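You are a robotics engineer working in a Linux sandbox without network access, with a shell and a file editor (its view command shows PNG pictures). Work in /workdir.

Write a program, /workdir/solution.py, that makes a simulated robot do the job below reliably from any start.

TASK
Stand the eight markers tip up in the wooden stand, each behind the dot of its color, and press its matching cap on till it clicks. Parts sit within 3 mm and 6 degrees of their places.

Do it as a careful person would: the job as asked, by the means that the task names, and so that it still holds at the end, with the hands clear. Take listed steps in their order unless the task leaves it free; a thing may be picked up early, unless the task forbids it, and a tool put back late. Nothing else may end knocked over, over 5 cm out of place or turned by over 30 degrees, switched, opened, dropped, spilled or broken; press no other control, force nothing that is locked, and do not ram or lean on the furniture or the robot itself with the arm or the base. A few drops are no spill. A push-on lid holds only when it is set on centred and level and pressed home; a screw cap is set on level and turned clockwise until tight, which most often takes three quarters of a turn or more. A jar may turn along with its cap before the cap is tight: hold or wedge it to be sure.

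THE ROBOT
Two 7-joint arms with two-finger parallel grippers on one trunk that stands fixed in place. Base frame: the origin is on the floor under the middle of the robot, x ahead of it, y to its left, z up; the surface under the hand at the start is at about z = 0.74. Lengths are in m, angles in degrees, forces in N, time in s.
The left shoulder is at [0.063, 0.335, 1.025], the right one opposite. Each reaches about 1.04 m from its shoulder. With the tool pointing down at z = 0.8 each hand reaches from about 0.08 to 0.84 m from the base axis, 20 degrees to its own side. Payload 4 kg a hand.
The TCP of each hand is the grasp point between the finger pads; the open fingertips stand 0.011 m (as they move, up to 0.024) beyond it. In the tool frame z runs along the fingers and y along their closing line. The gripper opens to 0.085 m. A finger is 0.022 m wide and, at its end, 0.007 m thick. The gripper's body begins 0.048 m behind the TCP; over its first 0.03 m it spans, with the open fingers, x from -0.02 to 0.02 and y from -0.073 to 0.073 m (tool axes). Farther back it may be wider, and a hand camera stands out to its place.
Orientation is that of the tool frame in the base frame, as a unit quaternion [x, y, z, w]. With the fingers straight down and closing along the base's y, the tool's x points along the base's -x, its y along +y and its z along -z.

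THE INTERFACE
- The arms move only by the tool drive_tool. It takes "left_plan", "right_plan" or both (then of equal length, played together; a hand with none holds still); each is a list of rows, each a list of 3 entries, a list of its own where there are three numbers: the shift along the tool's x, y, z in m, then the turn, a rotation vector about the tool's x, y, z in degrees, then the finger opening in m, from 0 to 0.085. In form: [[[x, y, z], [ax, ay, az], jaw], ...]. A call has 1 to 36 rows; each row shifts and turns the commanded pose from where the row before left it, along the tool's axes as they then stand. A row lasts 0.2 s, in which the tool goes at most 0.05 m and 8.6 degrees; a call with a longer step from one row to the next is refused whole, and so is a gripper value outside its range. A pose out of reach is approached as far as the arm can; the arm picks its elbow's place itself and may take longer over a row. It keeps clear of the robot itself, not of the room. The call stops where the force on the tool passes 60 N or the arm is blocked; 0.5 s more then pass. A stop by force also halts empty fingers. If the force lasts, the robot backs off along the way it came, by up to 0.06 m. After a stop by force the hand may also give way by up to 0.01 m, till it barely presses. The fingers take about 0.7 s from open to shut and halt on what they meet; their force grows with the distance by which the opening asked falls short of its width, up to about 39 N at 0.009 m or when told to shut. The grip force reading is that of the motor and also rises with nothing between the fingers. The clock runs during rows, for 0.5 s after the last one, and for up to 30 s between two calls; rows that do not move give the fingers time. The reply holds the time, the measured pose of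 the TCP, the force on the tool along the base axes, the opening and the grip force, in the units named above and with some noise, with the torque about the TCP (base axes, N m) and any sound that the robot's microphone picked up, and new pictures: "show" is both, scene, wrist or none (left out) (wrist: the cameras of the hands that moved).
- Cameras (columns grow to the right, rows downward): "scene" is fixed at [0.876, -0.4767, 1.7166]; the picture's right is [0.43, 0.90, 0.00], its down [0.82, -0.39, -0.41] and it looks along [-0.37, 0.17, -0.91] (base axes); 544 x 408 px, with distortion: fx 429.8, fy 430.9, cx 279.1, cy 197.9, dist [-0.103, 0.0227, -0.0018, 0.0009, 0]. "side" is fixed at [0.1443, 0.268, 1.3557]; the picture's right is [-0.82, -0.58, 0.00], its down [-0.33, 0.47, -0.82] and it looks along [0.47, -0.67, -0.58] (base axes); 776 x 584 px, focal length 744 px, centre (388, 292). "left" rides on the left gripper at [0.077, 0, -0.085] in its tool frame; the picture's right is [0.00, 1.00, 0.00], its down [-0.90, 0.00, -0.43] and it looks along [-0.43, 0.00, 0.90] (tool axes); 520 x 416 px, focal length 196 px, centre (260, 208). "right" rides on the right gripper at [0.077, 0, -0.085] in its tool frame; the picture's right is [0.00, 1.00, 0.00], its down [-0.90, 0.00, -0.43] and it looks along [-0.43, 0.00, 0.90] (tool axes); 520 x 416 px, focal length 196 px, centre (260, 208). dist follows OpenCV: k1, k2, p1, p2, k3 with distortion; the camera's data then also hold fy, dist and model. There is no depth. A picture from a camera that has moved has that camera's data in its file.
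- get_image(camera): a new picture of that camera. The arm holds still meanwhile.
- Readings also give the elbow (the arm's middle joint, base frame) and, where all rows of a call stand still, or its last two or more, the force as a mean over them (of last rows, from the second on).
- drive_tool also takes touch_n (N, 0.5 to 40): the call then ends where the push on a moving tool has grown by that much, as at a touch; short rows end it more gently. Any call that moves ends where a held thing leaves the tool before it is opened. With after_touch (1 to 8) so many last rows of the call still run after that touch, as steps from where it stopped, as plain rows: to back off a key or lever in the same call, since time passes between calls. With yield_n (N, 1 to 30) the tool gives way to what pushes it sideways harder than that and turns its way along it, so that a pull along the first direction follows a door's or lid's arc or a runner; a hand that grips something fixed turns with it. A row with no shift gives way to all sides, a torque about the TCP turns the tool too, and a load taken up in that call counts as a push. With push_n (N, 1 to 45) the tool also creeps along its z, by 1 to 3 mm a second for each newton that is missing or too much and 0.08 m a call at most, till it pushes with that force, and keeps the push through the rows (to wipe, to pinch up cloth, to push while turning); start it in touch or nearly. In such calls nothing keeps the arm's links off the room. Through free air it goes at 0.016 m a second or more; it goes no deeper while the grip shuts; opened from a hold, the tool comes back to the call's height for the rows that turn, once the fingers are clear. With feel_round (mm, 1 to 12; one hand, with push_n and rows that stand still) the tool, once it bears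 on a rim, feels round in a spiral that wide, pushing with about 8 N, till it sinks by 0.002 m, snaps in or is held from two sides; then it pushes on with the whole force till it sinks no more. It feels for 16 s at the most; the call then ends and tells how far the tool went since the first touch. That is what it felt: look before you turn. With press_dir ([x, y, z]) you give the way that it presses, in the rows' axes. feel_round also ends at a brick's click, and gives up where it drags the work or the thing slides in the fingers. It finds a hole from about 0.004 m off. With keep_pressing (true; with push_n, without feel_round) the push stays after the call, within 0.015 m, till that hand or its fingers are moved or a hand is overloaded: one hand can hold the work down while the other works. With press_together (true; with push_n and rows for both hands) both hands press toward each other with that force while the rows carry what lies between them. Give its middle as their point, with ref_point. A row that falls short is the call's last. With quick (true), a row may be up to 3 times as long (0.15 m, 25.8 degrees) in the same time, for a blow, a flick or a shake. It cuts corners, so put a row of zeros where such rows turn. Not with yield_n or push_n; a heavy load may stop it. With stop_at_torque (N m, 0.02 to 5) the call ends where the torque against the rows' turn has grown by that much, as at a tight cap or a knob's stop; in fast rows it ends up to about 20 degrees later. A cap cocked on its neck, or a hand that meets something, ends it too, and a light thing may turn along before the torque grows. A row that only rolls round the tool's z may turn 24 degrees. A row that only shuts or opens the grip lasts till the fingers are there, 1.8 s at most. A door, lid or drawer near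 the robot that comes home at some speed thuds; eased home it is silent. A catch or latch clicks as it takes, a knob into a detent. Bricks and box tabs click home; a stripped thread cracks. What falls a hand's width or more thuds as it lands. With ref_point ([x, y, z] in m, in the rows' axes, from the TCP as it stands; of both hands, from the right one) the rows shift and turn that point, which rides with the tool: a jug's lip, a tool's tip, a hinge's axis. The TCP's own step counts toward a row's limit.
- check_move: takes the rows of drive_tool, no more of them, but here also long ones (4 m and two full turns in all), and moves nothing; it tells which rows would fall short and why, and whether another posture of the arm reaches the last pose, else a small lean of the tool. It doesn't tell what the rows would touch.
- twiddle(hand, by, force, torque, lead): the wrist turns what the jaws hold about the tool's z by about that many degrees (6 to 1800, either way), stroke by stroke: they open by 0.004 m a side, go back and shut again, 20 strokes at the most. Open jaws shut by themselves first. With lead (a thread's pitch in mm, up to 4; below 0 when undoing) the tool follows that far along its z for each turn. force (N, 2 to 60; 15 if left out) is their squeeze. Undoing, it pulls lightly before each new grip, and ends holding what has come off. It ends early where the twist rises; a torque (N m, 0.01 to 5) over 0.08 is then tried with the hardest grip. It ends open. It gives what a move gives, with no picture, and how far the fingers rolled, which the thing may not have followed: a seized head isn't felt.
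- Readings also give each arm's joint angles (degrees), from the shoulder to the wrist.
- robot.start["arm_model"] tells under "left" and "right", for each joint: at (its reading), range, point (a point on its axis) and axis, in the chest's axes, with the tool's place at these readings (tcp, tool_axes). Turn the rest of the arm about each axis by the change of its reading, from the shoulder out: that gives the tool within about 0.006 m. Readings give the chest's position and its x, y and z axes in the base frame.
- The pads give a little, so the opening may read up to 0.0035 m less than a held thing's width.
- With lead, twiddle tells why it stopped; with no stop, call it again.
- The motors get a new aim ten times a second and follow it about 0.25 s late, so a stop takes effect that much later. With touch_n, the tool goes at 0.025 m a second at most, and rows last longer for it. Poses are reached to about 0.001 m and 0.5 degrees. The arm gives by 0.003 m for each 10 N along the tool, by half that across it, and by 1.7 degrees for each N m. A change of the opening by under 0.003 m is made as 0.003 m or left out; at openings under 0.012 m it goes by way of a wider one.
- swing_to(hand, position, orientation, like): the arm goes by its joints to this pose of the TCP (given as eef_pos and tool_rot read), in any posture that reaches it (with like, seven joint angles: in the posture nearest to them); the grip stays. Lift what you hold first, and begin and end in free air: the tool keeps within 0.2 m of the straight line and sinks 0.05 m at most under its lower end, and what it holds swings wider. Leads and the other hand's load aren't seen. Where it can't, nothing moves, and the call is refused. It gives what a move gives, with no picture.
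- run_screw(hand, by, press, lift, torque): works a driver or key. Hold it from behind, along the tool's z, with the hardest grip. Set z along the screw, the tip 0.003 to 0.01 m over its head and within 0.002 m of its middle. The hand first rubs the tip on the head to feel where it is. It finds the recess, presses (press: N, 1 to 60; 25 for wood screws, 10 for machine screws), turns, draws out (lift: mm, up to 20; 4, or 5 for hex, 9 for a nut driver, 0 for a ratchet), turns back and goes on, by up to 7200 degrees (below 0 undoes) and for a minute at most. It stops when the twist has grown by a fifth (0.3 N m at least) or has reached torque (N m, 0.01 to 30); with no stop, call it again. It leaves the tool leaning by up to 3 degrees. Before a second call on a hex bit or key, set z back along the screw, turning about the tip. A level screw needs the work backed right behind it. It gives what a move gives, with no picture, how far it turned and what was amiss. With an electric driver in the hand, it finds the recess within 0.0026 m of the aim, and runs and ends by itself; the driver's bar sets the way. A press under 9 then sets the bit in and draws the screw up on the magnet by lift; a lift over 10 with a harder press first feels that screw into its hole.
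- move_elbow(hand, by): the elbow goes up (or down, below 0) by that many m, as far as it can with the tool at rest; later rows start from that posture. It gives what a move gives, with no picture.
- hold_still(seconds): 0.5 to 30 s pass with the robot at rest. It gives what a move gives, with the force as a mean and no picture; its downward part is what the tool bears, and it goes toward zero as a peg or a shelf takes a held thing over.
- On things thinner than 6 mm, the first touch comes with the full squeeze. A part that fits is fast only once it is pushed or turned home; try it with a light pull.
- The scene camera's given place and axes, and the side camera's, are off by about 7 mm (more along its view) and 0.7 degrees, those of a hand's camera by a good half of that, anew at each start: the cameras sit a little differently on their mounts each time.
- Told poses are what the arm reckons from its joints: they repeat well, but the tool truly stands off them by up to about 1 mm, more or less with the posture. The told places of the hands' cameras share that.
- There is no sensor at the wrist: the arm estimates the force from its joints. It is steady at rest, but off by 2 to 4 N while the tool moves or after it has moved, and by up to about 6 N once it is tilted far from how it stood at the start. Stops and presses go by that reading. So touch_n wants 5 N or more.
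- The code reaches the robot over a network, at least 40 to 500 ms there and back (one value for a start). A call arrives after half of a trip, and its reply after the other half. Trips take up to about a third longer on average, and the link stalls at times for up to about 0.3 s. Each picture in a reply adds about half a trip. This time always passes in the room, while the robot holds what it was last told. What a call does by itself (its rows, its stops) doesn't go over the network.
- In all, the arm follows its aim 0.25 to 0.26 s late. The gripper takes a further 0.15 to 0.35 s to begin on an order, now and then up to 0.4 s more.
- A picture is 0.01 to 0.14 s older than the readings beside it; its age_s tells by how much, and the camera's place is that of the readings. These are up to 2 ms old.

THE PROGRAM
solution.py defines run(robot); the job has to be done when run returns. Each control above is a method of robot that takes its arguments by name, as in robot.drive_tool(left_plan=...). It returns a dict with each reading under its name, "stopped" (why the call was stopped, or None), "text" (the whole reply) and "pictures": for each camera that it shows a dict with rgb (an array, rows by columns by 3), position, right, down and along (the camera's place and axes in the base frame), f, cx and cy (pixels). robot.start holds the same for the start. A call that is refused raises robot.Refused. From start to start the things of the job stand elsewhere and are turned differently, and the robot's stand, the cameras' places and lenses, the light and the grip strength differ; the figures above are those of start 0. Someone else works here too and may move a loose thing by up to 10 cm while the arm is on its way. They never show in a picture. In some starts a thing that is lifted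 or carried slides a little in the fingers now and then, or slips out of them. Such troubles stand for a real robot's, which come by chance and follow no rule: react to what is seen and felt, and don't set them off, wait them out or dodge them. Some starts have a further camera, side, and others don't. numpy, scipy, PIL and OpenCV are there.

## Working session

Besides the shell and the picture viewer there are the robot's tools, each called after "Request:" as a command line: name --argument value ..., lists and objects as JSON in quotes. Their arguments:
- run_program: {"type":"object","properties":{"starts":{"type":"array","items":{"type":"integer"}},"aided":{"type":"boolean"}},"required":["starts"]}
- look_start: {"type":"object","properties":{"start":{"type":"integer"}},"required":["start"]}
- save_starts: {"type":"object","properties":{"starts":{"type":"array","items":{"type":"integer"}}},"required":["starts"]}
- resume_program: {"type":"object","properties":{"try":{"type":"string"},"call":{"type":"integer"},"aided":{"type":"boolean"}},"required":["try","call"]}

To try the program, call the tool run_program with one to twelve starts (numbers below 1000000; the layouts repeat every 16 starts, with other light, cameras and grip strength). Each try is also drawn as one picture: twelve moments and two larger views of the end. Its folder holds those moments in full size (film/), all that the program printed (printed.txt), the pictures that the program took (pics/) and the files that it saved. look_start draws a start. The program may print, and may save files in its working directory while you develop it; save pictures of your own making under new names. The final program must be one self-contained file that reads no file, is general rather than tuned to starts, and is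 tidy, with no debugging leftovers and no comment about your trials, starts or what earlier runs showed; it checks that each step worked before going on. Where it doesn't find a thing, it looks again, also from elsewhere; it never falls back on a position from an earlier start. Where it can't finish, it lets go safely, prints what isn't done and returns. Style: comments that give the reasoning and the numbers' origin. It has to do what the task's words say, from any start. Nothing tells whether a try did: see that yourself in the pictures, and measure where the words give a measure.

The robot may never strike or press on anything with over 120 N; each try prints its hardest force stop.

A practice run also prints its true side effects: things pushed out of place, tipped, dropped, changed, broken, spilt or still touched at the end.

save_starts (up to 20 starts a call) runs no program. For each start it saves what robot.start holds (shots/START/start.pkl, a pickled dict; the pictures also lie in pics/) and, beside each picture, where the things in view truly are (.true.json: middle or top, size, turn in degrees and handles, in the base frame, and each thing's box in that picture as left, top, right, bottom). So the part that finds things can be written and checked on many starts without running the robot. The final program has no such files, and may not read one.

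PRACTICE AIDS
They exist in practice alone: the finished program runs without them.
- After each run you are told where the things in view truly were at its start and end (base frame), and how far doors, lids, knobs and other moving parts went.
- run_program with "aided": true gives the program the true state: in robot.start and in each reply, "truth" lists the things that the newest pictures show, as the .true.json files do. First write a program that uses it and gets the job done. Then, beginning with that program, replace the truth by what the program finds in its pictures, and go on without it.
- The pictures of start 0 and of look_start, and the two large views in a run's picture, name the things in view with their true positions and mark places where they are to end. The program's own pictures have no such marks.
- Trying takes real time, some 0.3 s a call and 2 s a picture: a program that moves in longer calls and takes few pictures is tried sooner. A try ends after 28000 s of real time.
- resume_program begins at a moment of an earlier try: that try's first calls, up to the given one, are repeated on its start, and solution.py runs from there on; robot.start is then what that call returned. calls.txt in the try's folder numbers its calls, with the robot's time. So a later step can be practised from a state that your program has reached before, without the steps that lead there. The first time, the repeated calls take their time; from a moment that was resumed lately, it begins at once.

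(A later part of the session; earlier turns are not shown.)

```bash
cd /workdir && ls && cat build.sh && wc -l src/*.py && cat src/p1*.py
```

```text
build.sh
exp
mont.py
pics
runs
shots
solution.py
src
src_013
start0
tools_truth.py
v
#!/bin/sh
# build.sh [final]
cd /workdir; cat src/p1.py src/p2.py src/p3.py src/p4.py > src/all.py
if [ "$1" = final ]; then cp src/all.py solution.py; else cat src/all.py src/dbg.py $1 > solution.py; fi
python3 -m py_compile solution.py && rm -rf __pycache__ && wc -l src/all.py
  1541 src/all.py
    78 src/dbg.py
   460 src/p1.py
   341 src/p2.py
   202 src/p3.py
   538 src/p4.py
  3160 total
"""Stand eight markers tip up in their stand and press the matching caps on.

The right arm does the work and sees through the camera on its gripper. Every step is
"look, act, check", so a thing that was moved or lost is simply looked for again.

A marker lies flat, and the table keeps a level hand from it. So it is taken from above, laid
on a free spot, taken again with the hand leaning 45 degrees one way, and stands upright once
the hand leans 45 degrees the other way. A lying cap is stood on its mouth in the same manner.

Lengths are in m, angles in degrees, forces in N; MM marks numbers given in millimetres.
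"""
import collections
import functools
import itertools
from dataclasses import dataclass, replace

import cv2
import numpy as np
from scipy.optimize import linear_sum_assignment
from scipy.spatial.transform import Rotation

MM = 0.001
X, Y, UP = np.eye(3)

# ---------------------------------------------------------------- the parts
# All sizes are measured on the parts, in close pictures and between the jaws.
TABLE_Z = 0.74                          # as given; refined by the stand's measured height
STAND_HALF = np.array([32, 152]) * MM   # half the width and half the length of the block
STAND_HEIGHT = 32 * MM
HOLE_ROW, DOT_ROW = 8 * MM, -17 * MM    # the two rows, off the block's centre line
SLOTS = (np.arange(8) - 3.5) * 36 * MM  # places along the rows
HOLE_RADIUS, DOT_RADIUS = 8.25 * MM, 7.8 * MM
HOLE_DEPTH = 26 * MM
HALF_LENGTH = {'marker': 61 * MM, 'cap': 19 * MM}
RADIUS = {'marker': 8 * MM, 'cap': 9 * MM}
NECK_RADIUS, LIP_RADIUS = 5.5 * MM, 9.3 * MM
CAP_SEAT = 53 * MM                      # from a marker's middle to that of its cap, pressed home
# A marker's bands from its rear to its tip: from, to (off the middle), radius, is it white.
BANDS = [(-61 * MM, -46.7 * MM, 7.8 * MM, False), (-46.7 * MM, -20.4 * MM, 8 * MM, True),
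         (-20.4 * MM, 11.2 * MM, 7.8 * MM, False), (11.2 * MM, 34.4 * MM, 8 * MM, True),
         (37 * MM, 48 * MM, NECK_RADIUS, False)]

# The paints as a camera shows them once the brightest white reads WHITE in all channels.
WHITE = 222
PAINTS = {'red': (177, 44, 38), 'orange': (193, 92, 26), 'yellow': (200, 166, 17),
          'green': (45, 127, 58), 'blue': (40, 70, 153), 'purple': (101, 56, 140),
          'brown': (83, 54, 40), 'black': (41, 38, 36)}
WOOD = (205, 178, 134)
# Upright sides catch the wood's warm glow, and yellow burns out where it faces the lamp.
OTHER_LOOKS = {'white': (128, 122, 106), 'black': (38, 30, 19), 'yellow': (222, 226, 122)}


def unit(v):
    return v / np.maximum(np.linalg.norm(v, axis=-1, keepdims=True), 1e-12)


def level(heading):
    """The level direction with this heading."""
    return np.array([np.cos(np.radians(heading)), np.sin(np.radians(heading)), 0.0])


def heading_of(v):
    return np.degrees(np.arctan2(v[1], v[0]))


def plan_axes(direction):
    """As columns: a level direction, and the one to its left."""
    return np.transpose([direction, np.cross(UP, direction)])


def angle_between(a, b):
    return np.degrees(np.arccos(np.clip(a @ b, -1, 1)))


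@dataclass
class Thing:
    """A marker or cap: its middle, and its axis toward the end that has to be up.
    The stand: the middle of its top, and the direction from the dots to the holes."""
    kind: str
    colour: str
    pos: np.ndarray
    axis: np.ndarray
    quality: float = 0.0                # share of its outline that the pictures confirmed
    sunk: float = 0.0                   # how much of it is hidden in a hole

    def at(self, along, across=0.0):
        """Points along the axis and (for level things) to the left of it."""
        return (self.pos + np.multiply.outer(along, self.axis)
                + np.multiply.outer(across, np.cross(UP, self.axis)))

    def carried(self, origin, axes):
        """The same thing in the base frame, if so far it was given in this frame."""
        return replace(self, pos=origin + axes @ self.pos, axis=axes @ self.axis)

    def seen_from(self, origin, axes):
        return replace(self, pos=(self.pos - origin) @ axes, axis=self.axis @ axes)

    @property
    def lying(self):
        return abs(self.axis[2]) < 0.7


# ---------------------------------------------------------------- colours and pictures
class Palette:
    """Tells how much a pixel looks like each paint, under this light and in this camera."""
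    LEVELS = 44                         # steps of the look-up table, about the size of the grain
    LOW, HIGH = np.log(25), np.log(330)  # logarithms turn shade into a shift; 25 damps dark grain

    def __init__(self, pictures):
        # Nothing on the table reflects more blue than white paint and paper do, and most of
        # what the camera sees past the fingers is the table itself.
        pixels = np.vstack([cv2.blur(p, (3, 3))[:220].reshape(-1, 3) for p in pictures])
        low, high = np.percentile(pixels[:, 2], [98.5, 99.7])
        white = np.median(pixels[(pixels[:, 2] >= low) & (pixels[:, 2] <= high)], axis=0)
        self.gain = (WHITE / white).astype(np.float32)
        self.table = np.median(pixels, axis=0) * self.gain
        # name, colour, least and most light on it (as linear factors), most gloss.
        # The warm paints change their hue in strong light, as their red reaches the camera's limit.
        looks = [(name, rgb, 0.3 if name == 'brown' else 0.15, 3.5 if rgb[0] > 150 else 1.7, 0.05)
                 for name, rgb in PAINTS.items()]
        looks += [(name, rgb, 0.5, 1.2, 0) for name, rgb in OTHER_LOOKS.items()]
        looks += [('white', (WHITE,) * 3, 0.3, 1.4, 0), ('wood', WOOD, 0.4, 1.7, 0.05),
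                  ('table', self.table, 0.3, 1.5, 0)]
        steps = np.linspace(self.LOW, self.HIGH, self.LEVELS)
        grid = np.stack(np.meshgrid(steps, steps, steps, indexing='ij'), -1).reshape(-1, 3)
        gaps = {}
        for name, rgb, least, most, gloss in looks:
            light, sheen = np.meshgrid(np.geomspace(least, most, 20), np.linspace(0, 1, 5) ** 2)
            linear = light.reshape(-1, 1) * ((np.array(rgb) / 255) ** 2.2
                                             + gloss * sheen.reshape(-1, 1))
            shades = np.log(255 * np.minimum(linear ** (1 / 2.2), self.gain) + 25)
            gap = ((shades ** 2).sum(1) - 2 * grid @ shades.T).min(1) + (grid ** 2).sum(1)
            gaps[name] = np.minimum(gap, gaps.get(name, gap))
        nearest = np.min(list(gaps.values()), axis=0)
        self.tables = {name: np.exp(-(gap - nearest) / 0.012 - nearest / 0.12).astype(np.float32)
                       for name, gap in gaps.items()}

    def like(self, rgb, name):
        """0 to 1 for each of these raw pixels."""
        place = (np.log(np.maximum(rgb, 0) * self.gain + 25) - self.LOW) / (self.HIGH - self.LOW)
        r, g, b = np.moveaxis(np.rint(np.minimum(place, 1) * (self.LEVELS - 1)).astype(int), -1, 0)
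        return self.tables[name][(r * self.LEVELS + g) * self.LEVELS + b]


def finger_length(opening):
    """How far the fingertips stand beyond the TCP: they swing on an arc, from 24 mm when
    nearly shut to 11 mm when wide open."""
    return np.interp(opening, [0.03, 0.04, 0.06, 0.085], [24, 22, 18.5, 11]) * MM


def tool_pose(reply, hand='right'):
    return np.array(reply[hand + '_eef_pos']), Rotation.from_quat(reply[hand + '_tool_rot']).as_matrix()


class View:
    """One picture of the right hand's camera, taken at rest."""

    def __init__(self, reply, mount):
        picture = reply['pictures']['right']
        self.rgb = np.asarray(picture['rgb'], np.float32)
        self.focal = picture['f']
        self.centre = np.array([picture['cx'], picture['cy']]) - 0.5    # pixel centres are whole
        told = np.stack([picture['right'], picture['down'], picture['along']], axis=1)
        self.told = np.array(picture['position']), Rotation.from_matrix(told).as_matrix()
        self.tool = tool_pose(reply)
        self.opening = reply['right_gripper_width']
        self.load = []                  # what the hand holds
        self.remount(mount)

    def remount(self, mount):
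        """mount: the shift and turn (rad) by which the camera sits off its told place."""
        self.origin = self.told[0] + self.told[1] @ mount[:3]
        self.axes = self.told[1] @ Rotation.from_rotvec(mount[3:]).as_matrix()

    def project(self, points):
        local = (points - self.origin) @ self.axes
        return self.centre + self.focal * local[..., :2] / np.maximum(local[..., 2:], 1e-4)

    def sample(self, pixels, image=None, how=cv2.INTER_LINEAR):
        pixels = np.clip(pixels, -9, 9999).astype(np.float32)
        return cv2.remap(self.rgb if image is None else image, pixels, None, how)

    def clear(self, covers=(), margin=3):
        """The mask of the pixels that the hand, its load and these markers and caps leave free."""
        tips = [[11 * MM, side * self.opening / 2, finger_length(self.opening)] for side in (-1, 1)]
        (left, top), (right, _) = self.project(self.tool[0] + np.array(tips) @ self.tool[1].T)
        rows, columns = np.indices(self.rgb.shape[:2])
        outward = np.maximum(left - columns, columns - right)
        # A fingertip is 18 px wide; from there its links slope away to the picture's corners.
        # The palm fills the picture from 100 rows below the tips.
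        hand = (outward > -margin) & (rows > top - margin + 0.6 * np.maximum(outward - 18, 0))
        mask = np.uint8(~hand & (rows < top + 100))
        for thing in [*covers, *self.load]:
            balls = thing.at(np.linspace(thing.sunk - HALF_LENGTH[thing.kind], HALF_LENGTH[thing.kind], 13))
            for ball, pixel in zip(balls, self.project(balls)):
                depth = (ball - self.origin) @ self.axes[:, 2]
                if depth > 0.02:
                    size = 1.3 * RADIUS[thing.kind] * self.focal * np.linalg.norm(ball - self.origin)
                    cv2.circle(mask, np.rint(pixel).astype(int).tolist(), int(size / depth ** 2) + 1, 0, -1)
        mask[:2] = mask[:, :2] = mask[:, -2:] = 0
        return mask

    def shows(self, points, mask):
        return self.sample(self.project(points).reshape(1, -1, 2), mask, cv2.INTER_NEAREST)[0] > 0


# ---------------------------------------------------------------- fitting outlines to edges
def stand_outline(stand):
    """Pieces of outline: points, tangents, directions away from the paint, the paint."""
    left = np.cross(UP, stand.axis)
    ring = np.array([level(a) for a in range(0, 360, 24)])
    pieces = [(middle + radius * ring, np.cross(UP, ring), -ring, 'wood')
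              for row, radius in ((HOLE_ROW, HOLE_RADIUS), (DOT_ROW, DOT_RADIUS))
              for middle in stand.at(row, SLOTS)]
    for side in (-1, 1):
        pieces.append((stand.at(side * STAND_HALF[0], np.linspace(-0.95, 0.95, 24) * STAND_HALF[1]),
                       left, side * stand.axis, 'wood'))
        pieces.append((stand.at(np.linspace(-0.8, 0.8, 8) * STAND_HALF[0], side * STAND_HALF[1]),
                       stand.axis, side * left, 'wood'))
    return pieces


def round_outline(thing, eye):
    """The same for a marker or cap, as seen from eye."""
    axis, half, radius = thing.axis, HALF_LENGTH[thing.kind], RADIUS[thing.kind]
    height = (eye - thing.pos) @ axis
    offset = eye - thing.at(height)
    front = unit(offset + 1e-9)
    grazing = np.arccos(min(1.0, radius / max(np.linalg.norm(offset), 1e-6)))

    def radial(angles):
        return np.outer(np.cos(angles), front) + np.outer(np.sin(angles), np.cross(axis, front))

    def sides(start, end, r, paint):
        places = np.arange(start + 3 * MM, end - 2 * MM, 4 * MM)
        return [(thing.at(places) + r * out, axis, out, paint)
                for out in radial([-grazing, grazing]) if grazing > 0.8]

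    def border(place, r, way, spread):
        out = radial(np.linspace(-spread, spread, 7) * grazing)
        return thing.at(place) + r * out, np.cross(axis, out), way * axis, thing.colour

    def rim(way, rounding):
        # An end that faces the eye shows its far arc against the background, else its near one.
        start, end = (grazing, 2 * np.pi - grazing) if way * height > half else (-grazing, grazing)
        out = radial(np.linspace(start, end, 2 + int(3.3 * (end - start)))[1:-1])
        points = thing.at(way * (half - rounding)) + (radius - 0.7 * MM) * out
        return points, np.cross(axis, out), out + way * axis, thing.colour

    if thing.kind == 'cap' and axis[2] < -0.95:
        # Standing on its closed end, a cap shows little but the lip round its mouth.
        out = radial(np.radians(np.arange(0, 360, 15)))
        return [(thing.at(-half) + LIP_RADIUS * out, np.cross(axis, out), out, thing.colour)]
    if thing.kind == 'cap':
        return sides(-half, half, radius - 0.7 * MM, thing.colour) + [rim(-1, 0.4 * MM), rim(1, 0.4 * MM)]
    if height > 2 * np.linalg.norm(offset):
        # Seen from the tip, the white bands mirror the table and the rear band shrinks to a line.
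        start, end, r, _ = BANDS[2]
        return (sides(start, end - 8 * MM, r, thing.colour) + sides(*BANDS[4][:3], thing.colour)
                + [border(start, radius, -1, 0.6), border(end, radius, 1, 0.45)])
    pieces = [] if thing.sunk else [rim(-1, 1.3 * MM)]
    for start, end, r, white in BANDS:
        pieces += sides(max(start, thing.sunk - half), end, r, 'white' if white else thing.colour)
        if white and start > thing.sunk - half:
            pieces.append(border(start, r, 1, 0.6))
    pieces.append(border(BANDS[2][0], radius, -1, 0.6))
    # Seen from behind, the shoulder hides the foot of the neck.
    shoulder, neck = BANDS[3][1], BANDS[4][0]
    pieces.append(border(neck, NECK_RADIUS, -1, 0.35) if height > neck + 0.1 else border(shoulder, radius, -1, 0.35))
    return pieces


def outline(thing, eye):
    pieces = stand_outline(thing) if thing.kind == 'stand' else round_outline(thing, eye)
    return (*(np.vstack([np.broadcast_to(p[k], p[0].shape) for p in pieces]) for k in range(3)),
            np.array([p[3] for p in pieces for _ in p[0]]))


def find_edges(thing, view, mask, palette, reach):
    """Seeks each visible point of the outline within reach (px) along its normal. Returns the
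    points, their normals, how far off the edges lie, and how well these suit the paint."""
    points, tangents, outward, paints = outline(thing, view.origin)
    keep = view.shows(points, mask)
    if not keep.any():
        return np.zeros((0, 3)), np.zeros((0, 2)), np.zeros(0), np.zeros(0)
    points, tangents, outward, paints = points[keep], tangents[keep], outward[keep], paints[keep]
    pixels = view.project(points)
    normals = unit(view.project(points + 1e-4 * tangents) - pixels)[:, ::-1] * [1, -1]
    normals *= np.sign(((view.project(points + 1e-4 * outward) - pixels) * normals).sum(1))[:, None]
    # Profiles in half pixels. An edge is a peak of the colour's slope; of several, that one
    # counts which has the paint 2 px inside it and something else 2 px outside.
    steps = np.arange(-2 * reach - 4, 2 * reach + 5) / 2
    profile = view.sample(pixels[:, None] + steps[:, None] * normals[:, None], how=cv2.INTER_CUBIC)
    like = np.zeros(profile.shape[:2])
    for paint in set(paints):
        like[paints == paint] = palette.like(profile[paints == paint], paint)
    slope = np.linalg.norm(profile[:, 3:] + profile[:, 2:-1] - profile[:, 1:-2] - profile[:, :-3], axis=-1)
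    slope = (slope[:, 1:] + slope[:, :-1]) / 2
    before, here, after = slope[:, 1:-3], slope[:, 2:-2], slope[:, 3:-1]
    # Shade alone tells the stand's top from its sides, and a dark part from shadows and racks.
    light = np.abs(profile).sum(-1) + 30
    expected = 1.0 * np.isin(paints, ['black', 'brown']) - (paints == 'wood')
    rise = np.log(light[:, 8:] / light[:, :-8]) * expected[:, None]
    suits = like[:, :-8] * np.maximum(1 - like[:, 8:], rise > 0.2)
    peak = (here >= before) & (here > after) & (here > 12)
    best = np.arange(len(points)), (peak * np.sqrt(here) * (0.1 + suits)).argmax(1)
    bend = np.minimum(before[best] - 2 * here[best] + after[best], -1e-6)
    off = steps[4:-4][best[1]] + np.clip(0.25 * (before[best] - after[best]) / bend, -0.25, 0.25)
    return points, normals, off, peak[best] * (0.1 + 0.9 * suits[best])


def shifts(*vectors):
    """Freedoms for a fit. Each is as long as the error that is to be expected along it."""
    return [np.r_[v, 0, 0, 0] for v in vectors]


def turns(*vectors):
    return [np.r_[0, 0, 0, np.radians(v)] for v in vectors]


def fit(thing, views, palette, freedoms, covers=(), reach=8, scrap=1 / 3, mount=None):
    """Moves the thing along its freedoms till its outline lies on the pictures' edges. Less than
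    a scrap of the outline proves little, however well it fits, and lowers the quality.
    If mount is given, it is refined too, in place."""
    own = np.array(freedoms)
    # A hand's camera is said to sit some 4 mm and 0.4 degrees off its told place.
    slack = np.zeros((0, 6)) if mount is None else np.diag([4 * MM] * 3 + [np.radians(0.4)] * 3)
    moved = np.zeros(len(own) + len(slack))
    masks = [view.clear(covers, 3 if mount is None else 14) for view in views]
    for span in [reach, reach, (reach + 2) // 2, (reach + 2) // 2, min(reach, 3), 2, 2]:
        rows, offs, weights = [], [], []
        for view, mask in zip(views, masks):
            points, normals, off, suits = find_edges(thing, view, mask, palette, span)
            speeds = [f[:3] + np.cross(f[3:], points - thing.pos) for f in own]
            speeds += [-view.axes @ f[:3] - np.cross(view.axes @ f[3:], points - view.origin) for f in slack]
            pixels = view.project(points)
            rows.append(np.transpose([((view.project(points + 1e-3 * s) - pixels) * normals).sum(1) * 1e3
                                      for s in speeds]))
            offs.append(off)
            weights.append(suits)
        rows, offs, weights = np.vstack(rows), np.concatenate(offs), np.concatenate(weights)
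        if len(offs) < 8:
            return replace(thing, quality=0.0)
        step = np.zeros(len(moved))
        for scale in np.geomspace(span, max(0.4, span / 6), 6):   # ever stricter with outliers
            weighted = rows.T * weights / (1 + ((offs - rows @ step) / scale) ** 2)
            step = np.linalg.solve(weighted @ rows + np.eye(len(step)), weighted @ offs - moved)
        moved += step
        twist = step[:len(own)] @ own
        thing = replace(thing, pos=thing.pos + twist[:3], axis=Rotation.from_rotvec(twist[3:]).apply(thing.axis))
        if mount is not None:
            mount += step[len(own):] @ slack
            for view in views:
                view.remount(mount)
    wanted = max(len(offs), scrap * len(outline(thing, views[0].origin)[0]))
    return replace(thing, quality=float(weights @ (abs(offs - rows @ step) < 1.0) / wanted))


# ---------------------------------------------------------------- searching the table
class Chart:
    """The views, laid out on a level plane as seen from above. Each cell is taken from the
    view that looks at it most steeply."""
    CELL = 2 * MM

    def __init__(self, views, palette, height, corners, covers=(), margin=3):
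        self.palette, self.height, self.low = palette, height, np.array(corners[0][:2])
        xs, ys = (np.arange(corners[0][k], corners[1][k], self.CELL) for k in range(2))
        self.points = np.stack(np.meshgrid(xs, ys, [height]), axis=-1)[:, :, 0]
        self.rgb = np.zeros(self.points.shape, np.float32)
        steepest = np.zeros(self.points.shape[:2])
        for view in views:
            pixels = view.project(self.points)
            steep = unit(view.origin - self.points)[..., 2]
            steep *= view.sample(pixels, view.clear(covers, margin), cv2.INTER_NEAREST)
            better = steep > steepest
            self.rgb[better], steepest[better] = view.sample(pixels)[better], steep[better]
        self.seen = steepest > 0

    def like(self, name, blur=3 * MM):
        """The map of a paint; where nothing was seen, it is undecided."""
        like = np.where(self.seen, self.palette.like(self.rgb, name), np.float32(0.25))
        return cv2.GaussianBlur(like, (0, 0), blur / self.CELL)

    def best_places(self, probes, headings, count):
        """probes: (map, along, across) of a pattern. Returns up to count separate places with
        their direction, where the maps under the probes are highest together."""
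        logs = {id(p[0]): np.log(np.maximum(p[0], 0) + 0.1) for p in probes}  # 0.1 forgives a miss
        border = int(max(np.hypot(p[1], p[2]) for p in probes) / self.CELL) + 2
        logs = {key: np.pad(log, border, constant_values=-1.5) for key, log in logs.items()}
        rows, columns = self.seen.shape
        top, turn = np.full((rows, columns), -np.inf), np.zeros((rows, columns))
        for heading in headings:
            total = np.zeros((rows, columns), np.float32)
            for layer, along, across in probes:
                dx, dy, _ = (along * level(heading) + across * level(heading + 90)) / self.CELL
                column, row = border + round(dx), border + round(dy)
                total += logs[id(layer)][row:row + rows, column:column + columns]
            turn[total > top] = heading
            top = np.maximum(top, total)
        places = []
        for _ in range(count):
            cell = np.unravel_index(top.argmax(), top.shape)
            places.append((self.points[cell], level(turn[cell])))
            top[np.linalg.norm(self.points - self.points[cell], axis=-1) < 20 * MM] = -np.inf
        return places

    def stands(self):
        wood = self.like('wood', 2 * MM)
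        other = 1 - wood
        probes = [(other, row, slot) for row in (HOLE_ROW, DOT_ROW) for slot in SLOTS]
        probes += [(wood, row, slot) for row in (HOLE_ROW, DOT_ROW) for slot in SLOTS[1:] - 18 * MM]
        probes += [(wood, 24 * MM, slot) for slot in SLOTS]
        probes += [(wood, row, end) for row in (-22 * MM, 22 * MM) for end in (-0.144, 0.144)]
        return [Thing('stand', 'wood', pos, axis) for pos, axis in self.best_places(probes, range(0, 360, 2), 2)]

    def markers(self, colour):
        paint, white = self.like(colour, 2 * MM), self.like('white', 2 * MM)
        probes = [(paint, s * MM, 0) for s in (-54, -13, -4, 5, 43)]
        probes += [(white, s * MM, 0) for s in (-40, -27, 19, 29)]
        other = 1 - white
        probes += [(other, s * MM, side * 14 * MM) for s in (-33, 24) for side in (-1, 1)]
        # The white bands look alike from both ends, about a point 6 mm behind the middle.
        return [Thing('marker', colour, pos + (way - 1) * 6 * MM * axis, way * axis)
                for pos, axis in self.best_places(probes, range(0, 360, 4), 2) for way in (1, -1)]

    def cap_spots(self, colour, on_table=True):
        """Blots of this colour and of a cap's size, with bare table or else anything around them."""
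        paint = self.like(colour, 4 * MM)
        around = self.like('table') if on_table else 1 - paint
        probes = [(paint, 0, 0)] * 6 + [(around, *level(a)[:2] * 27 * MM) for a in range(0, 360, 45)]
        return [pos for pos, _ in self.best_places(probes, [0], 3)]

    def sheets(self):
        """The lower edges (two points each) of the big white sheets that lean on easels."""
        logs = np.log(cv2.blur(self.rgb, (3, 3)) * self.palette.gain + 25)
        tint, table = logs - logs.mean(-1, keepdims=True), np.log(self.palette.table + 25)
        paper = np.linalg.norm(tint, axis=-1) < np.linalg.norm(tint - table + table.mean(), axis=-1)
        paper = np.uint8(self.wider(paper & self.seen & (self.like('white') > 0.4), 8 * MM))
        edges = []
        for contour in cv2.findContours(paper, cv2.RETR_EXTERNAL, cv2.CHAIN_APPROX_SIMPLE)[0]:
            if cv2.contourArea(contour) * self.CELL ** 2 < 0.01:    # less than 10 by 10 cm
                continue
            corners = cv2.approxPolyDP(cv2.convexHull(contour), 3, True)[:, 0] * self.CELL + self.low
            # The hull runs anticlockwise, so its edge toward the robot is the one running to -y.
            start, end = max(zip(corners, np.roll(corners, -1, axis=0)), key=lambda e: e[0][1] - e[1][1])
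            edges.append((np.r_[start, self.height], np.r_[end, self.height]))
        return edges

    def wider(self, mask, width):
        """The mask without what is narrower than this."""
        return cv2.morphologyEx(np.uint8(mask), cv2.MORPH_OPEN, np.ones((round(width / self.CELL),) * 2, np.uint8)) > 0

    def distances(self, mask):
        """From each cell to the nearest cell of the mask."""
        return cv2.distanceTransform(np.uint8(~mask), cv2.DIST_L2, 5) * self.CELL

    def read(self, layer, points):
        cells = np.rint((points[..., :2] - self.low) / self.CELL).astype(int)
        cells = np.clip(cells, 0, np.array(layer.shape[::-1]) - 1)
        return layer[cells[..., 1], cells[..., 0]]
```

```bash
cd /workdir && cat src/p2.py
```

```text
# ---------------------------------------------------------------- the hand and what it may hit
SHOULDER = np.array([0.063, -0.335, 1.025])
UPPER_ARM, FOREARM, HAND = 0.42, 0.314, 0.31    # from the arm's model: to the elbow, wrist and TCP
WRIST_REACH = 0.285, 0.715              # from the shoulder, short of the elbow's two ends
OPEN = 32 * MM                          # to take a part: 7 mm to spare on either side
AJAR = 26 * MM                          # to let go of it between its neighbours
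ROOMY, TIGHT = 7 * MM, 1.5 * MM         # the clearance that is sought, and the least accepted


@dataclass
class Pose:
    """A pose of the TCP. With all angles 0 the fingers point down and the camera is on the
    robot's side. lean swings the fingertips toward the heading yaw, tilt to its left. yaw is
    never wrapped, so that the last joint is turned the way that it can go."""
    pos: np.ndarray
    yaw: float
    lean: float = 0.0
    tilt: float = 0.0

    @property
    def angles(self):
        return np.array([self.yaw, self.lean, self.tilt], float)

    @property
    def axes(self):
        return Rotation.from_euler('ZXY', [self.yaw, self.tilt, 180 - self.lean], degrees=True).as_matrix()

    def moved(self, shift):
        return replace(self, pos=self.pos + shift)

    def at_height(self, z):
        return self.moved((z - self.pos[2]) * UP)

    def placing(self, local, target):
        """The same bearing, with this point of the tool frame on the target."""
        return replace(self, pos=target - self.axes @ local)

    def toward(self, goal, step, turn=7.0):
        """The poses from here (left out) to the goal, at most step and turn apart."""
        change = goal.angles - self.angles
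        count = int(max(np.linalg.norm(goal.pos - self.pos) / step, np.linalg.norm(change) / turn)) + 1
        return [Pose(self.pos + share * (goal.pos - self.pos), *(self.angles + share * change))
                for share in np.arange(1, count + 1) / count]

    @property
    def wrist(self):
        return self.pos - HAND * self.axes[:, 2] - SHOULDER

    def reachable(self):
        # The last joint reads about -155 + yaw - 0.8 * (the arm's heading), and ends at +-175.
        return (WRIST_REACH[0] < np.linalg.norm(self.wrist) < WRIST_REACH[1]
                and abs(self.yaw - 155 - 0.8 * heading_of(self.wrist)) < 160)

    def within_reach(self):
        """The pose, drawn toward the middle of the arm's range as far as need be."""
        way = np.array([0.5, SHOULDER[1], self.pos[2]]) - self.pos
        poses = (self.moved(share * way) for share in np.linspace(0, 1, 41))
        return next((pose for pose in poses if pose.reachable()), self)

    def bend(self):
        """The least angle between forearm and hand, wherever the elbow is. Near 0 the wrist may
        flip over, and the last joint then ends at other headings."""
        span = np.linalg.norm(self.wrist)
        slant = np.arccos((FOREARM ** 2 + span ** 2 - UPPER_ARM ** 2) / (2 * FOREARM * span))
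        return angle_between(self.wrist / span, self.axes[:, 2]) - np.degrees(slant)


def through(stops, step, turn=7.0):
    return [pose for start, end in zip(stops, stops[1:]) for pose in start.toward(end, step, turn)]


def block(low, high, step):
    lines = [np.linspace(a, b, 2 + int(abs(b - a) / step)) for a, b in zip(low, high)]
    return np.stack(np.meshgrid(*lines), axis=-1).reshape(-1, 3)


def drum(radius, start, end, step):
    ring = np.array([radius * level(a) for a in np.arange(0, 360, np.degrees(step / radius))])
    return np.vstack([ring + z * UP for z in np.linspace(start, end, 2 + int(abs(end - start) / step))])


@functools.lru_cache
def hand_points(opening):
    """Points on the two pads and on the rest of the hand, in the tool frame. The sizes (mm) are
    the given ones and, farther back, read from pictures of the hand."""
    inner, tip = opening / 2 / MM, finger_length(opening) / MM
    pad = np.vstack([block((-11, inner, tip - back), (11, inner + 7 + back / 6, tip - back), 6)
                     for back in np.linspace(0, 38, 7)])
    depths = np.linspace(tip - 42, -100, 11)
    widths = np.interp(depths, [-100, -70, tip - 46, tip - 38], [45, 62 + inner / 4, inner + 30, inner + 13])
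    links = np.vstack([block((-18, inner, z), (18, y, z), 12) for z, y in zip(depths, widths)])
    rest = np.vstack([links, links * [1, -1, 1], drum(38, -50, -260, 14), drum(55, -260, -360, 25),
                      block((-55, -20, -120), (-30, 20, -85), 12),     # the plug
                      block((65, -13, -115), (95, 13, -85), 10),       # the camera
                      block((30, -45, -168), (75, 45, -120), 16)])     # its mount
    return np.vstack([pad, pad * [1, -1, 1]]) * MM, rest * MM


class Room:
    """Everything that stands on the table, as rounded boxes and as patches (chart, distances to
    the patch, its height). All of it is solid down to the table, so a hand that comes straight
    down is nowhere tighter than at its goal."""

    def __init__(self, table, things, sheets, patches):
        self.table, self.patches = table, patches
        boxes = []
        for thing in things:
            across = np.cross(UP, thing.axis) if thing.lying else np.cross(thing.axis, Y)
            axes = np.array([thing.axis, unit(across), np.cross(thing.axis, unit(across))])
            if thing.kind == 'stand':
                boxes.append((thing.pos - STAND_HEIGHT / 2 * UP, axes, np.r_[STAND_HALF, STAND_HEIGHT / 2], 0))
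            else:
                boxes.append((thing.pos, axes, (HALF_LENGTH[thing.kind] - 6 * MM) * X, RADIUS[thing.kind]))
        for start, end in sheets:
            # A sheet is 0.3 m long and leans back by some 30 degrees; it's taken as steeper.
            along = unit(end - start)
            back = np.cross(UP, along)
            rise = np.sin(np.radians(25)) * back + np.cos(np.radians(25)) * UP
            behind = np.cross(rise, along)
            boxes.append(((start + end) / 2 + 0.15 * rise + 0.05 * behind, np.array([along, rise, behind]),
                          [np.linalg.norm(end - start) / 2, 0.15, 0.05], 0))
        self.boxes = boxes

    def distance(self, points):
        least = 1.0
        for chart, distances, height in self.patches:
            above = np.maximum(points[:, 2] - self.table - height, 0)
            least = min(least, np.hypot(chart.read(distances, points), above).min())
        for centre, axes, half, rounding in self.boxes:
            beyond = np.abs((points - centre) @ axes.T) - half
            least = min(least, (np.linalg.norm(np.maximum(beyond, 0), axis=1)
                                + np.minimum(beyond.max(1), 0)).min() - rounding)
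        return least

    def clearance(self, pose, opening, held=None):
        """How near the hand and its load come to anything. The pads are known well and have to
        work close to the table; the rest of the hand is given 3 mm more."""
        pads, rest = (pose.pos + points @ pose.axes.T for points in hand_points(round(opening, 3)))
        if pads[:, 2].min() < self.table + 0.5 * MM:
            return -1.0
        least = min(self.distance(pads), self.distance(rest) - 3 * MM, rest[:, 2].min() - self.table - 3 * MM)
        if held:
            spine = held.carried(pose.pos, pose.axes).at(np.linspace(-1, 1, 12) * HALF_LENGTH[held.kind])
            least = min(least, self.distance(spine) - RADIUS[held.kind])
        return least


def lowest(pose, opening, held=None):
    """The height of the lowest point of the hand and its load."""
    points = list(hand_points(round(opening, 3)))
    if held:
        points.append(held.at(np.array([-1, 1]) * HALF_LENGTH[held.kind]) - RADIUS[held.kind] * pose.axes[2])
    return pose.pos[2] + (np.vstack(points) @ pose.axes[2]).min()


def lean_for(held, elevation):
    """The lean that makes a held thing point so many degrees above the hand's heading."""
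    return (elevation - np.degrees(np.arctan2(-held.axis[2], -held.axis[0])) + 180) % 360 - 180


def corner_point(lean, depth):
    """Where the axis of a lying thing crosses the pads (22 mm wide, ending 24 mm beyond the TCP)
    when their lowest corner is depth below it: the middle of that line."""
    x = 6.4 * MM * lean / 45
    drop = (11 * MM - abs(x)) * abs(np.sin(np.radians(lean)))
    return np.array([x, 0, 24 * MM - (depth - drop) / np.cos(np.radians(lean))])


def same_headings(heading):
    return [yaw for yaw in heading % 360 + np.array([-360, 0, 360]) if -70 < yaw < 370]


@dataclass
class Grip:
    """A way to take a thing, in its own terms, so that it can follow a corrected sighting."""
    yaw: float                          # for a lying thing: about its heading, or the opposite
    lean: float
    pad: np.ndarray                     # the point of the tool frame ...
    along: float                        # ... that comes to this place on the thing's axis
    cost: float
    tilt: float = 0.0

    def pose(self, thing):
        yaw = self.yaw
        if thing.lying:
            yaw += (heading_of(thing.axis) - yaw + 90) % 180 - 90
        return Pose(thing.pos, yaw, self.lean, self.tilt).placing(self.pad, thing.at(self.along))


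def grips_for(thing, may_turn):
    """All ways to take the thing. Those that let it be turned upright (if may_turn) cost least,
    then those with little lean. A unit of cost is worth about 10 degrees of lean."""
    depth = RADIUS[thing.kind] - 1.5 * MM       # the pads stay 1.5 mm off the table
    # A marker is held at its centre of mass. A cap is held near its closed end, so that its
    # mouth stands clear of the pads.
    along = -3 * MM if thing.kind == 'marker' else 6 * MM
    yaws = range(-30, 346, 15)
    if thing.lying:
        heading = heading_of(thing.axis)
        grips = [Grip(yaw, -45, corner_point(-45, depth), along, -6) for yaw in same_headings(heading) if may_turn]
        slides = np.array([0, -8, 8, -18, 18, -30, 30, -46]) * MM if thing.kind == 'marker' else (-along,)
        # Tilted, the hand gets past something tall beside the thing, but reaches less far round it.
        ways = itertools.product(same_headings(heading) + same_headings(heading + 180),
                                 (0, 10, -10, 20, -20, 30, -30, 40, -40), (0, 12, -12), slides)
        return grips + [Grip(yaw, lean, corner_point(lean, depth - abs(tilt) / 3 * MM), along + slide,
                             abs(lean) / 10 + abs(tilt) / 2 + abs(slide) * 50, tilt)
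                        for yaw, lean, tilt, slide in ways]
    # From above the pads cover the upper half of a cap, or a marker's upper white band.
    upper = 22 * MM if thing.kind == 'marker' else 10 * MM * np.sign(thing.axis[2])
    grips = [Grip(yaw, lean, 14 * MM * UP, upper, abs(lean) / 10)
             for yaw in yaws for lean in (0, 10, -10, 20, -20, 30, -30)]
    if thing.axis[2] < 0:                       # mouth up: to be laid down first
        grips += [Grip(yaw, -45, corner_point(45, depth), -3 * MM, -6) for yaw in yaws]
    return grips


# ---------------------------------------------------------------- the arm
class Setback(Exception):
    """A step didn't go as planned. Looking again may mend it."""


def measured_pose(reply, hand, near_yaw):
    pos, axes = tool_pose(reply, hand)
    yaw, tilt, pitch = Rotation.from_matrix(axes).as_euler('ZXY', degrees=True)
    return Pose(pos, near_yaw + (yaw - near_yaw + 180) % 360 - 180, (360 - pitch) % 360 - 180, tilt)


def rows_along(poses, opening):
    return [[(a.axes.T @ (b.pos - a.pos)).tolist(),
             Rotation.from_matrix(a.axes.T @ b.axes).as_rotvec(degrees=True).tolist(), opening]
            for a, b in zip(poses, poses[1:])]


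class Arm:
    """The right arm. Each call starts from the measured pose, so errors don't add up."""
    GUARD = 8                           # a touch: above the 2 to 4 N of error in the force reading

    def __init__(self, robot):
        self.robot, self.reply = robot, robot.start
        self.jaw, self.yaw = 0.085, 0.0
        self.clicked = False

    @property
    def pose(self):
        return measured_pose(self.reply, 'right', self.yaw)

    @property
    def width(self):
        return self.reply['right_gripper_width']

    @property
    def holding(self):
        return self.jaw == 0 and 11 * MM < self.width < 22 * MM

    @property
    def push(self):
        return self.reply['right_contact_force'][2]

    @property
    def flipped(self):
        """Whether the shoulder or the wrist bends the other way, which turns its neighbours
        half round and toward their ends."""
        joints = self.reply['right_joint angles']
        return min(joints[1], joints[5]) < 0

    def rows(self, path):
        return rows_along([self.pose] + path, self.jaw)

    def drive(self, rows, **options):
        self.reply = self.robot.drive_tool(right_plan=rows, **options)
        heard = self.reply['text'].partition('heard')[2].partition('\n')[0]
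        self.clicked |= 'snap' in heard or 'click' in heard

    def follow(self, path, **options):
        """Goes along the poses, one a row. Returns whether it got through without a stop."""
        rows = self.rows(path)
        for first in range(0, len(rows), 36):
            self.drive(rows[first:first + 36], **options)
            self.yaw = path[min(first + 35, len(path) - 1)].yaw
            if self.reply['stopped']:
                # Of the yaws along the way, that one was reached which matches the reading.
                self.yaw = min(path[first:first + 36], key=lambda p: np.linalg.norm(p.axes - self.pose.axes)).yaw
                return False
        return True

    def is_at(self, goal, slack):
        pose = self.pose
        return np.linalg.norm(pose.pos - goal.pos) < slack and abs(pose.angles - goal.angles).max() < 500 * slack

    def can_follow(self, path):
        sparse = path[::-(len(path) // 30 + 1)][::-1]
        return 'fall short' not in self.robot.check_move(right_plan=self.rows(sparse))['text']

    def settle_at(self, goal):
        """Makes up for the millimetre by which a move misses its goal."""
        for _ in range(3):
            if self.is_at(goal, 0.6 * MM):
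                break
            self.follow(self.pose.toward(goal, 10 * MM, 3))

    def shift(self, by, step=10 * MM):
        return self.follow(self.pose.toward(self.pose.moved(by), step))

    def lower_to(self, goal, gently=6 * MM):
        """Goes down to the goal, feeling for a touch; the last bit in small steps, since a stop
        takes a quarter of a second. Returns how far above the goal it ended."""
        near = goal.moved(gently * UP)
        path = self.pose.toward(near, 5 * MM) if self.pose.pos[2] > near.pos[2] else []
        self.follow(path + (path[-1] if path else self.pose).toward(goal, 1.5 * MM), touch_n=self.GUARD)
        return self.pose.pos[2] - goal.pos[2]

    def press(self, most):
        """Pushes down till a click is heard, the force is reached or the fingers slide, and then
        takes the push off. The arm gives about 0.6 mm for each newton, so a step adds 5 N."""
        top, sent, sunk = self.pose.pos[2], 0, 0
        while not self.clicked and self.push < most and sunk < 8 * MM and sent < most * 0.9 * MM:
            self.shift(-3 * MM * UP, 1.6 * MM)
            sent, sunk = sent + 3 * MM, top - self.pose.pos[2]
        self.shift((sent - sunk) * UP)

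    def set_jaw(self, opening):
        self.jaw = opening
        self.drive([[[0, 0, 0], [0, 0, 0], opening]])

    def snapshot(self):
        self.drive([[[0, 0, 0], [0, 0, 0], self.jaw]], show='wrist')
        return self.reply

    def swing(self, goal, joints):
        self.robot.move_elbow(hand='right', by=0.4)
        self.reply = self.robot.swing_to(hand='right', position=goal.pos.tolist(), like=joints,
                                         orientation=Rotation.from_matrix(goal.axes).as_quat().tolist())
        self.yaw = goal.yaw

    def park_left(self):
        """The left hand starts over the work. It waits high up, beyond its own shoulder."""
        start = measured_pose(self.reply, 'left', 0)
        path = start.toward(Pose(np.array([0.36, 0.55, max(start.pos[2], 1.1)]), 90), 40 * MM)
        self.reply = self.robot.drive_tool(left_plan=rows_along([start] + path, 0.085))
```

```bash
cd /workdir && cat src/p3.py
```

```text
# ---------------------------------------------------------------- what is where
AREA = (0.15, -0.95), (0.98, 0.20)      # the part of the table that the right arm can look at
GOOD, SURE = 0.55, 0.7                  # a true fit confirms 0.6 to 0.95 of its outline, a false one under 0.6
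GLIMPSE = 0.08                          # the share of its outline that shows the stand to be still there
ON_TABLE = shifts(10 * MM * X, 10 * MM * Y)


def best_of(things):
    best = max(things, key=lambda thing: thing.quality, default=None)
    return best if best and best.quality > GOOD else None


def cap_guesses(colour, spots, floor):
    """Caps that stand or lie at these spots."""
    poses = [(HALF_LENGTH['cap'], UP)] + [(RADIUS['cap'], level(heading)) for heading in range(0, 180, 45)]
    return [Thing('cap', colour, np.r_[pos[:2], floor + height], axis) for pos in spots for height, axis in poses]


class Scene:
    """What the robot knows of the table. Parts go by the key (kind, colour)."""

    def __init__(self, palette):
        self.palette = palette
        self.table = TABLE_Z
        self.stand = None
        self.slots = {}                 # colour: its place along the stand, as the dots tell
        self.loose = {}                 # key: the part as it was last seen
        self.placed = set()             # keys of the parts that are in their places
        self.sheets = []
        self.chart = self.to_anything = None
        self.racks, self.strangers = [], []     # as patches for the room

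    def seat(self, kind, colour, stand=None):
        """The part as it will be in its place."""
        rise = HALF_LENGTH['marker'] - HOLE_DEPTH + (CAP_SEAT if kind == 'cap' else 0)
        pos = (stand or self.stand).at(HOLE_ROW, self.slots[colour]) + rise * UP
        return Thing(kind, colour, pos, UP, sunk=HOLE_DEPTH * (kind == 'marker'))

    def standing(self, but=None):
        return [self.seat(*key) for key in self.placed if key[1] != but]

    def room(self, but=None, more=()):
        """The obstacles, without the part that the hand is meant to touch."""
        things = [self.seat(*key) for key in self.placed if key != but]
        things += [thing for key, thing in self.loose.items() if key != but]
        # The map can't tell a rack from the parts on it; those are taken from its level top.
        raised = but in self.loose and self.loose[but].lying and self.loose[but].pos[2] > self.table + 14 * MM
        things += list(more) + [self.stand] * bool(self.stand)
        return Room(self.table, things, self.sheets, self.strangers + ([] if raised else self.racks))

    # -- the stand
    def fit_stand(self, stand, views, **options):
        freedoms = ON_TABLE + turns(3 * UP) + shifts((1 if self.slots else 8) * MM * UP)
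        if self.slots:
            stand = replace(stand, pos=np.r_[stand.pos[:2], self.table + STAND_HEIGHT])
        covers = [self.seat(*key, stand) for key in self.placed]
        stand = fit(stand, views, self.palette, freedoms, covers, **options)
        # The rows look alike when shifted by a place, but then the dots show other colours.
        votes = 0.0
        for colour, slot in self.slots.items():
            likeness = self.dot_likeness(stand, slot, views, covers)
            votes += likeness.pop(colour) - max(likeness.values())
        return stand if votes > -0.5 else replace(stand, quality=0.0)

    def dot_likeness(self, stand, slot, views, covers=()):
        points = stand.at(DOT_ROW, slot) + 3 * MM * np.array([0 * X, X, Y, -X, -Y])
        pixels = np.vstack([view.sample(view.project(points)[None])[0][view.shows(points, view.clear(covers))]
                            for view in views])
        return {colour: self.palette.like(pixels, colour).mean() if len(pixels) else 0.0 for colour in PAINTS}

    def find_stand(self, views):
        """Looks where the stand was, and then everywhere. Returns it, or None."""
        stand = self.stand and best_of([self.fit_stand(self.stand, views, scrap=GLIMPSE)])
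        if not stand:
            chart = Chart(views, self.palette, self.table + STAND_HEIGHT, AREA, margin=3 if self.slots else 14)
            stand = best_of([self.fit_stand(guess, views) for guess in chart.stands()])
        return stand

    def read_dots(self, views):
        likeness = [list(self.dot_likeness(self.stand, slot, views).values()) for slot in SLOTS]
        places, colours = linear_sum_assignment(likeness, maximize=True)
        self.slots = {list(PAINTS)[c]: SLOTS[p] for p, c in zip(places, colours)}

    # -- markers and caps
    def covers(self, kind, colour):
        """What is left out of the search for a part. A marker's middle band looks like its cap."""
        marker = self.loose.get(('marker', colour))
        return self.standing() + ([marker] if marker and kind == 'cap' else [])

    def fit_marker(self, marker, views):
        covers, rest = self.standing(), self.table + RADIUS['marker']
        if not marker.lying:
            return fit(marker, views, self.palette, ON_TABLE, covers)
        freedoms = ON_TABLE + shifts(10 * MM * UP) + turns(10 * UP, 2 * np.cross(UP, marker.axis))
        marker = fit(marker, views, self.palette, freedoms, covers)
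        if marker.pos[2] < rest + 4 * MM:
            # It lies on the bare table, whose height is known better than a picture can tell.
            flat = replace(marker, pos=np.r_[marker.pos[:2], rest], axis=level(heading_of(marker.axis)))
            return best_of([fit(flat, views, self.palette, ON_TABLE + turns(5 * UP), covers, reach=4)]) or marker
        return marker

    def fit_cap(self, cap, views):
        """A cap is too small for a picture to tell its distance, so its height is left as guessed."""
        covers = self.covers('cap', cap.colour)
        cap = fit(cap, views, self.palette, ON_TABLE + (turns(30 * UP) if cap.lying else []), covers)
        if self.on_stand(cap.pos) != (cap.pos[2] > self.stand.pos[2]):      # in the wood or in the air
            return replace(cap, quality=0.0)
        top = cap.pos + HALF_LENGTH['cap'] * UP
        open_views = [] if cap.lying else [view for view in views if view.shows(top, view.clear(covers)).all()]
        if open_views:
            steepest = max(open_views, key=lambda view: unit(view.origin - top)[2])
            # From above, a closed end reads about 1 or more, and a mouth under 0.7.
            if (self.end_brightness(cap, steepest) > 0.85) != (cap.axis[2] > 0):
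                return fit(replace(cap, axis=-cap.axis), views, self.palette, ON_TABLE, covers)
        return cap

    def on_stand(self, points, margin=0.0):
        return (np.abs((points - self.stand.pos) @ plan_axes(self.stand.axis)) < STAND_HALF + margin).all(-1)

    def guesses(self, key, views, chart):
        """Batches of poses to try for a part: where it was, where such parts usually are, and, if it
        is lost, where it may have fallen. The last takes several pictures, as heights matter."""
        (kind, colour), last = key, self.loose.get(key)
        if last:
            yield [last]
        chart = chart or Chart(views, self.palette, self.table + 18 * MM, AREA, self.standing())
        if kind == 'marker':
            yield chart.markers(colour)
        else:
            yield cap_guesses(colour, chart.cap_spots(colour) + ([last.pos] if last else []), self.table)
        if len(views) == 1 or (last and last.quality > SURE):
            return
        if kind == 'marker':
            holes = [self.seat(kind, other) for other in PAINTS if (kind, other) not in self.placed]
            yield [replace(seat, colour=colour) for seat in holes]
        else:
            floors = self.table + np.array([0, 6 * MM, 20 * MM, STAND_HEIGHT])  # in a rack, on it, on the stand
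            charts = [Chart(views, self.palette, floor + 18 * MM, AREA, self.covers(*key)) for floor in floors]
            yield [guess for floor, chart in zip(floors, charts)
                   for guess in cap_guesses(colour, chart.cap_spots(colour, on_table=False), floor)]

    def find(self, key, views, chart=None):
        """Tries guess after guess till one fits beyond doubt. Returns the best fit, or None."""
        fit_part, fits = self.fit_cap if key[0] == 'cap' else self.fit_marker, []
        foreign = Room(self.table, [], self.sheets, self.strangers)     # these bear the same paints
        for batch in self.guesses(key, views, chart):
            fits += [fit_part(guess, views) for guess in batch if foreign.distance(guess.pos[None]) > 0]
            if any(seen.quality > SURE for seen in fits):
                break
        return best_of(fits)

    def end_brightness(self, cap, view):
        """The darkest spot on the end that faces the camera, over the cap's side next to it.
        Even where light falls into the bore, some of it stays darker than a closed end."""
        way = np.sign((view.origin - cap.pos) @ cap.axis)
        front = unit(np.cross(cap.axis, np.cross(view.origin - cap.pos, cap.axis)) + 1e-9)
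        side = np.cross(cap.axis, front)
        disc = np.array([r * MM * level(a)[:2] for r in (1.5, 3, 4.5) for a in range(0, 360, 30)])
        face = cap.at(way * HALF_LENGTH['cap']) + disc @ [front, side]
        wall = cap.at(way * np.linspace(0, 14, 5) * MM) + 8 * MM * front
        face, wall = (view.sample(view.project(points)[None]).max(-1) for points in (face, wall))
        return face.min() / max(wall.mean(), 1)

    def is_seated(self, key, views):
        """Whether the pictures show the part upright in its place, within 3 mm. A cap may sit
        higher: whether it is home is told by its click."""
        seat = self.seat(*key)
        freedoms = shifts(0.7 * MM * X, 0.7 * MM * Y, 8 * MM * UP) + turns(1.5 * X, 1.5 * Y)
        seen = fit(seat, views, self.palette, freedoms, self.standing(but=key[1]))
        slack = [3 * MM, 3 * MM, 10 * MM if seat.kind == 'cap' else 3 * MM]
        return seen.quality > 0.42 and np.linalg.norm((seen.pos - seat.pos) / slack) < 1

    def find_sheets(self, views, margin=3):
        behind = (self.stand.pos[0], AREA[0][1]), AREA[1]
        self.sheets = Chart(views, self.palette, self.table, behind, self.standing(), margin).sheets() or self.sheets

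    def read_table(self, views, wanted):
        """Takes stock: the easels, the clutter, the bare table and the wanted parts."""
        chart = Chart(views, self.palette, self.table + 18 * MM, AREA, self.standing())
        for key in wanted:
            found, last = self.find(key, views, chart), self.loose.get(key)
            if found and (not last or found.quality > min(SURE, last.quality)):     # else it may only be hidden
                self.loose[key] = found
        self.find_sheets(views)
        taken = chart.like('table', 2 * MM) < 0.4
        self.chart, self.to_anything = chart, chart.distances(taken)
        unknown = taken & chart.seen & ~self.on_stand(chart.points, 12 * MM)
        for start, end in self.sheets:
            along, back = np.moveaxis((chart.points - start) @ plan_axes(unit(end - start)), -1, 0)
            unknown &= (back < -15 * MM) | (along < -0.08) | (along > np.linalg.norm(end - start) + 0.08)
        # The patch that reaches the chart's near border is the floor.
        labels = cv2.connectedComponents(np.uint8(chart.wider(unknown, 12 * MM)))[1]
        solid = ~np.isin(labels, np.r_[0, labels[:, 0]])
        # What is wider than any part is taken for a rack with markers in it, 26 mm high.
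        self.racks = [(chart, chart.distances(chart.wider(solid, 30 * MM)), 26 * MM)]
        if not self.strangers and len(self.loose) == 2 * len(PAINTS):
            # What stands apart from all the parts isn't ours, and may be as tall as a bottle.
            for thing in self.loose.values():
                solid &= np.linalg.norm(chart.points - thing.pos, axis=-1) > 0.085
            self.strangers = [(chart, chart.distances(solid), 0.15)]
```

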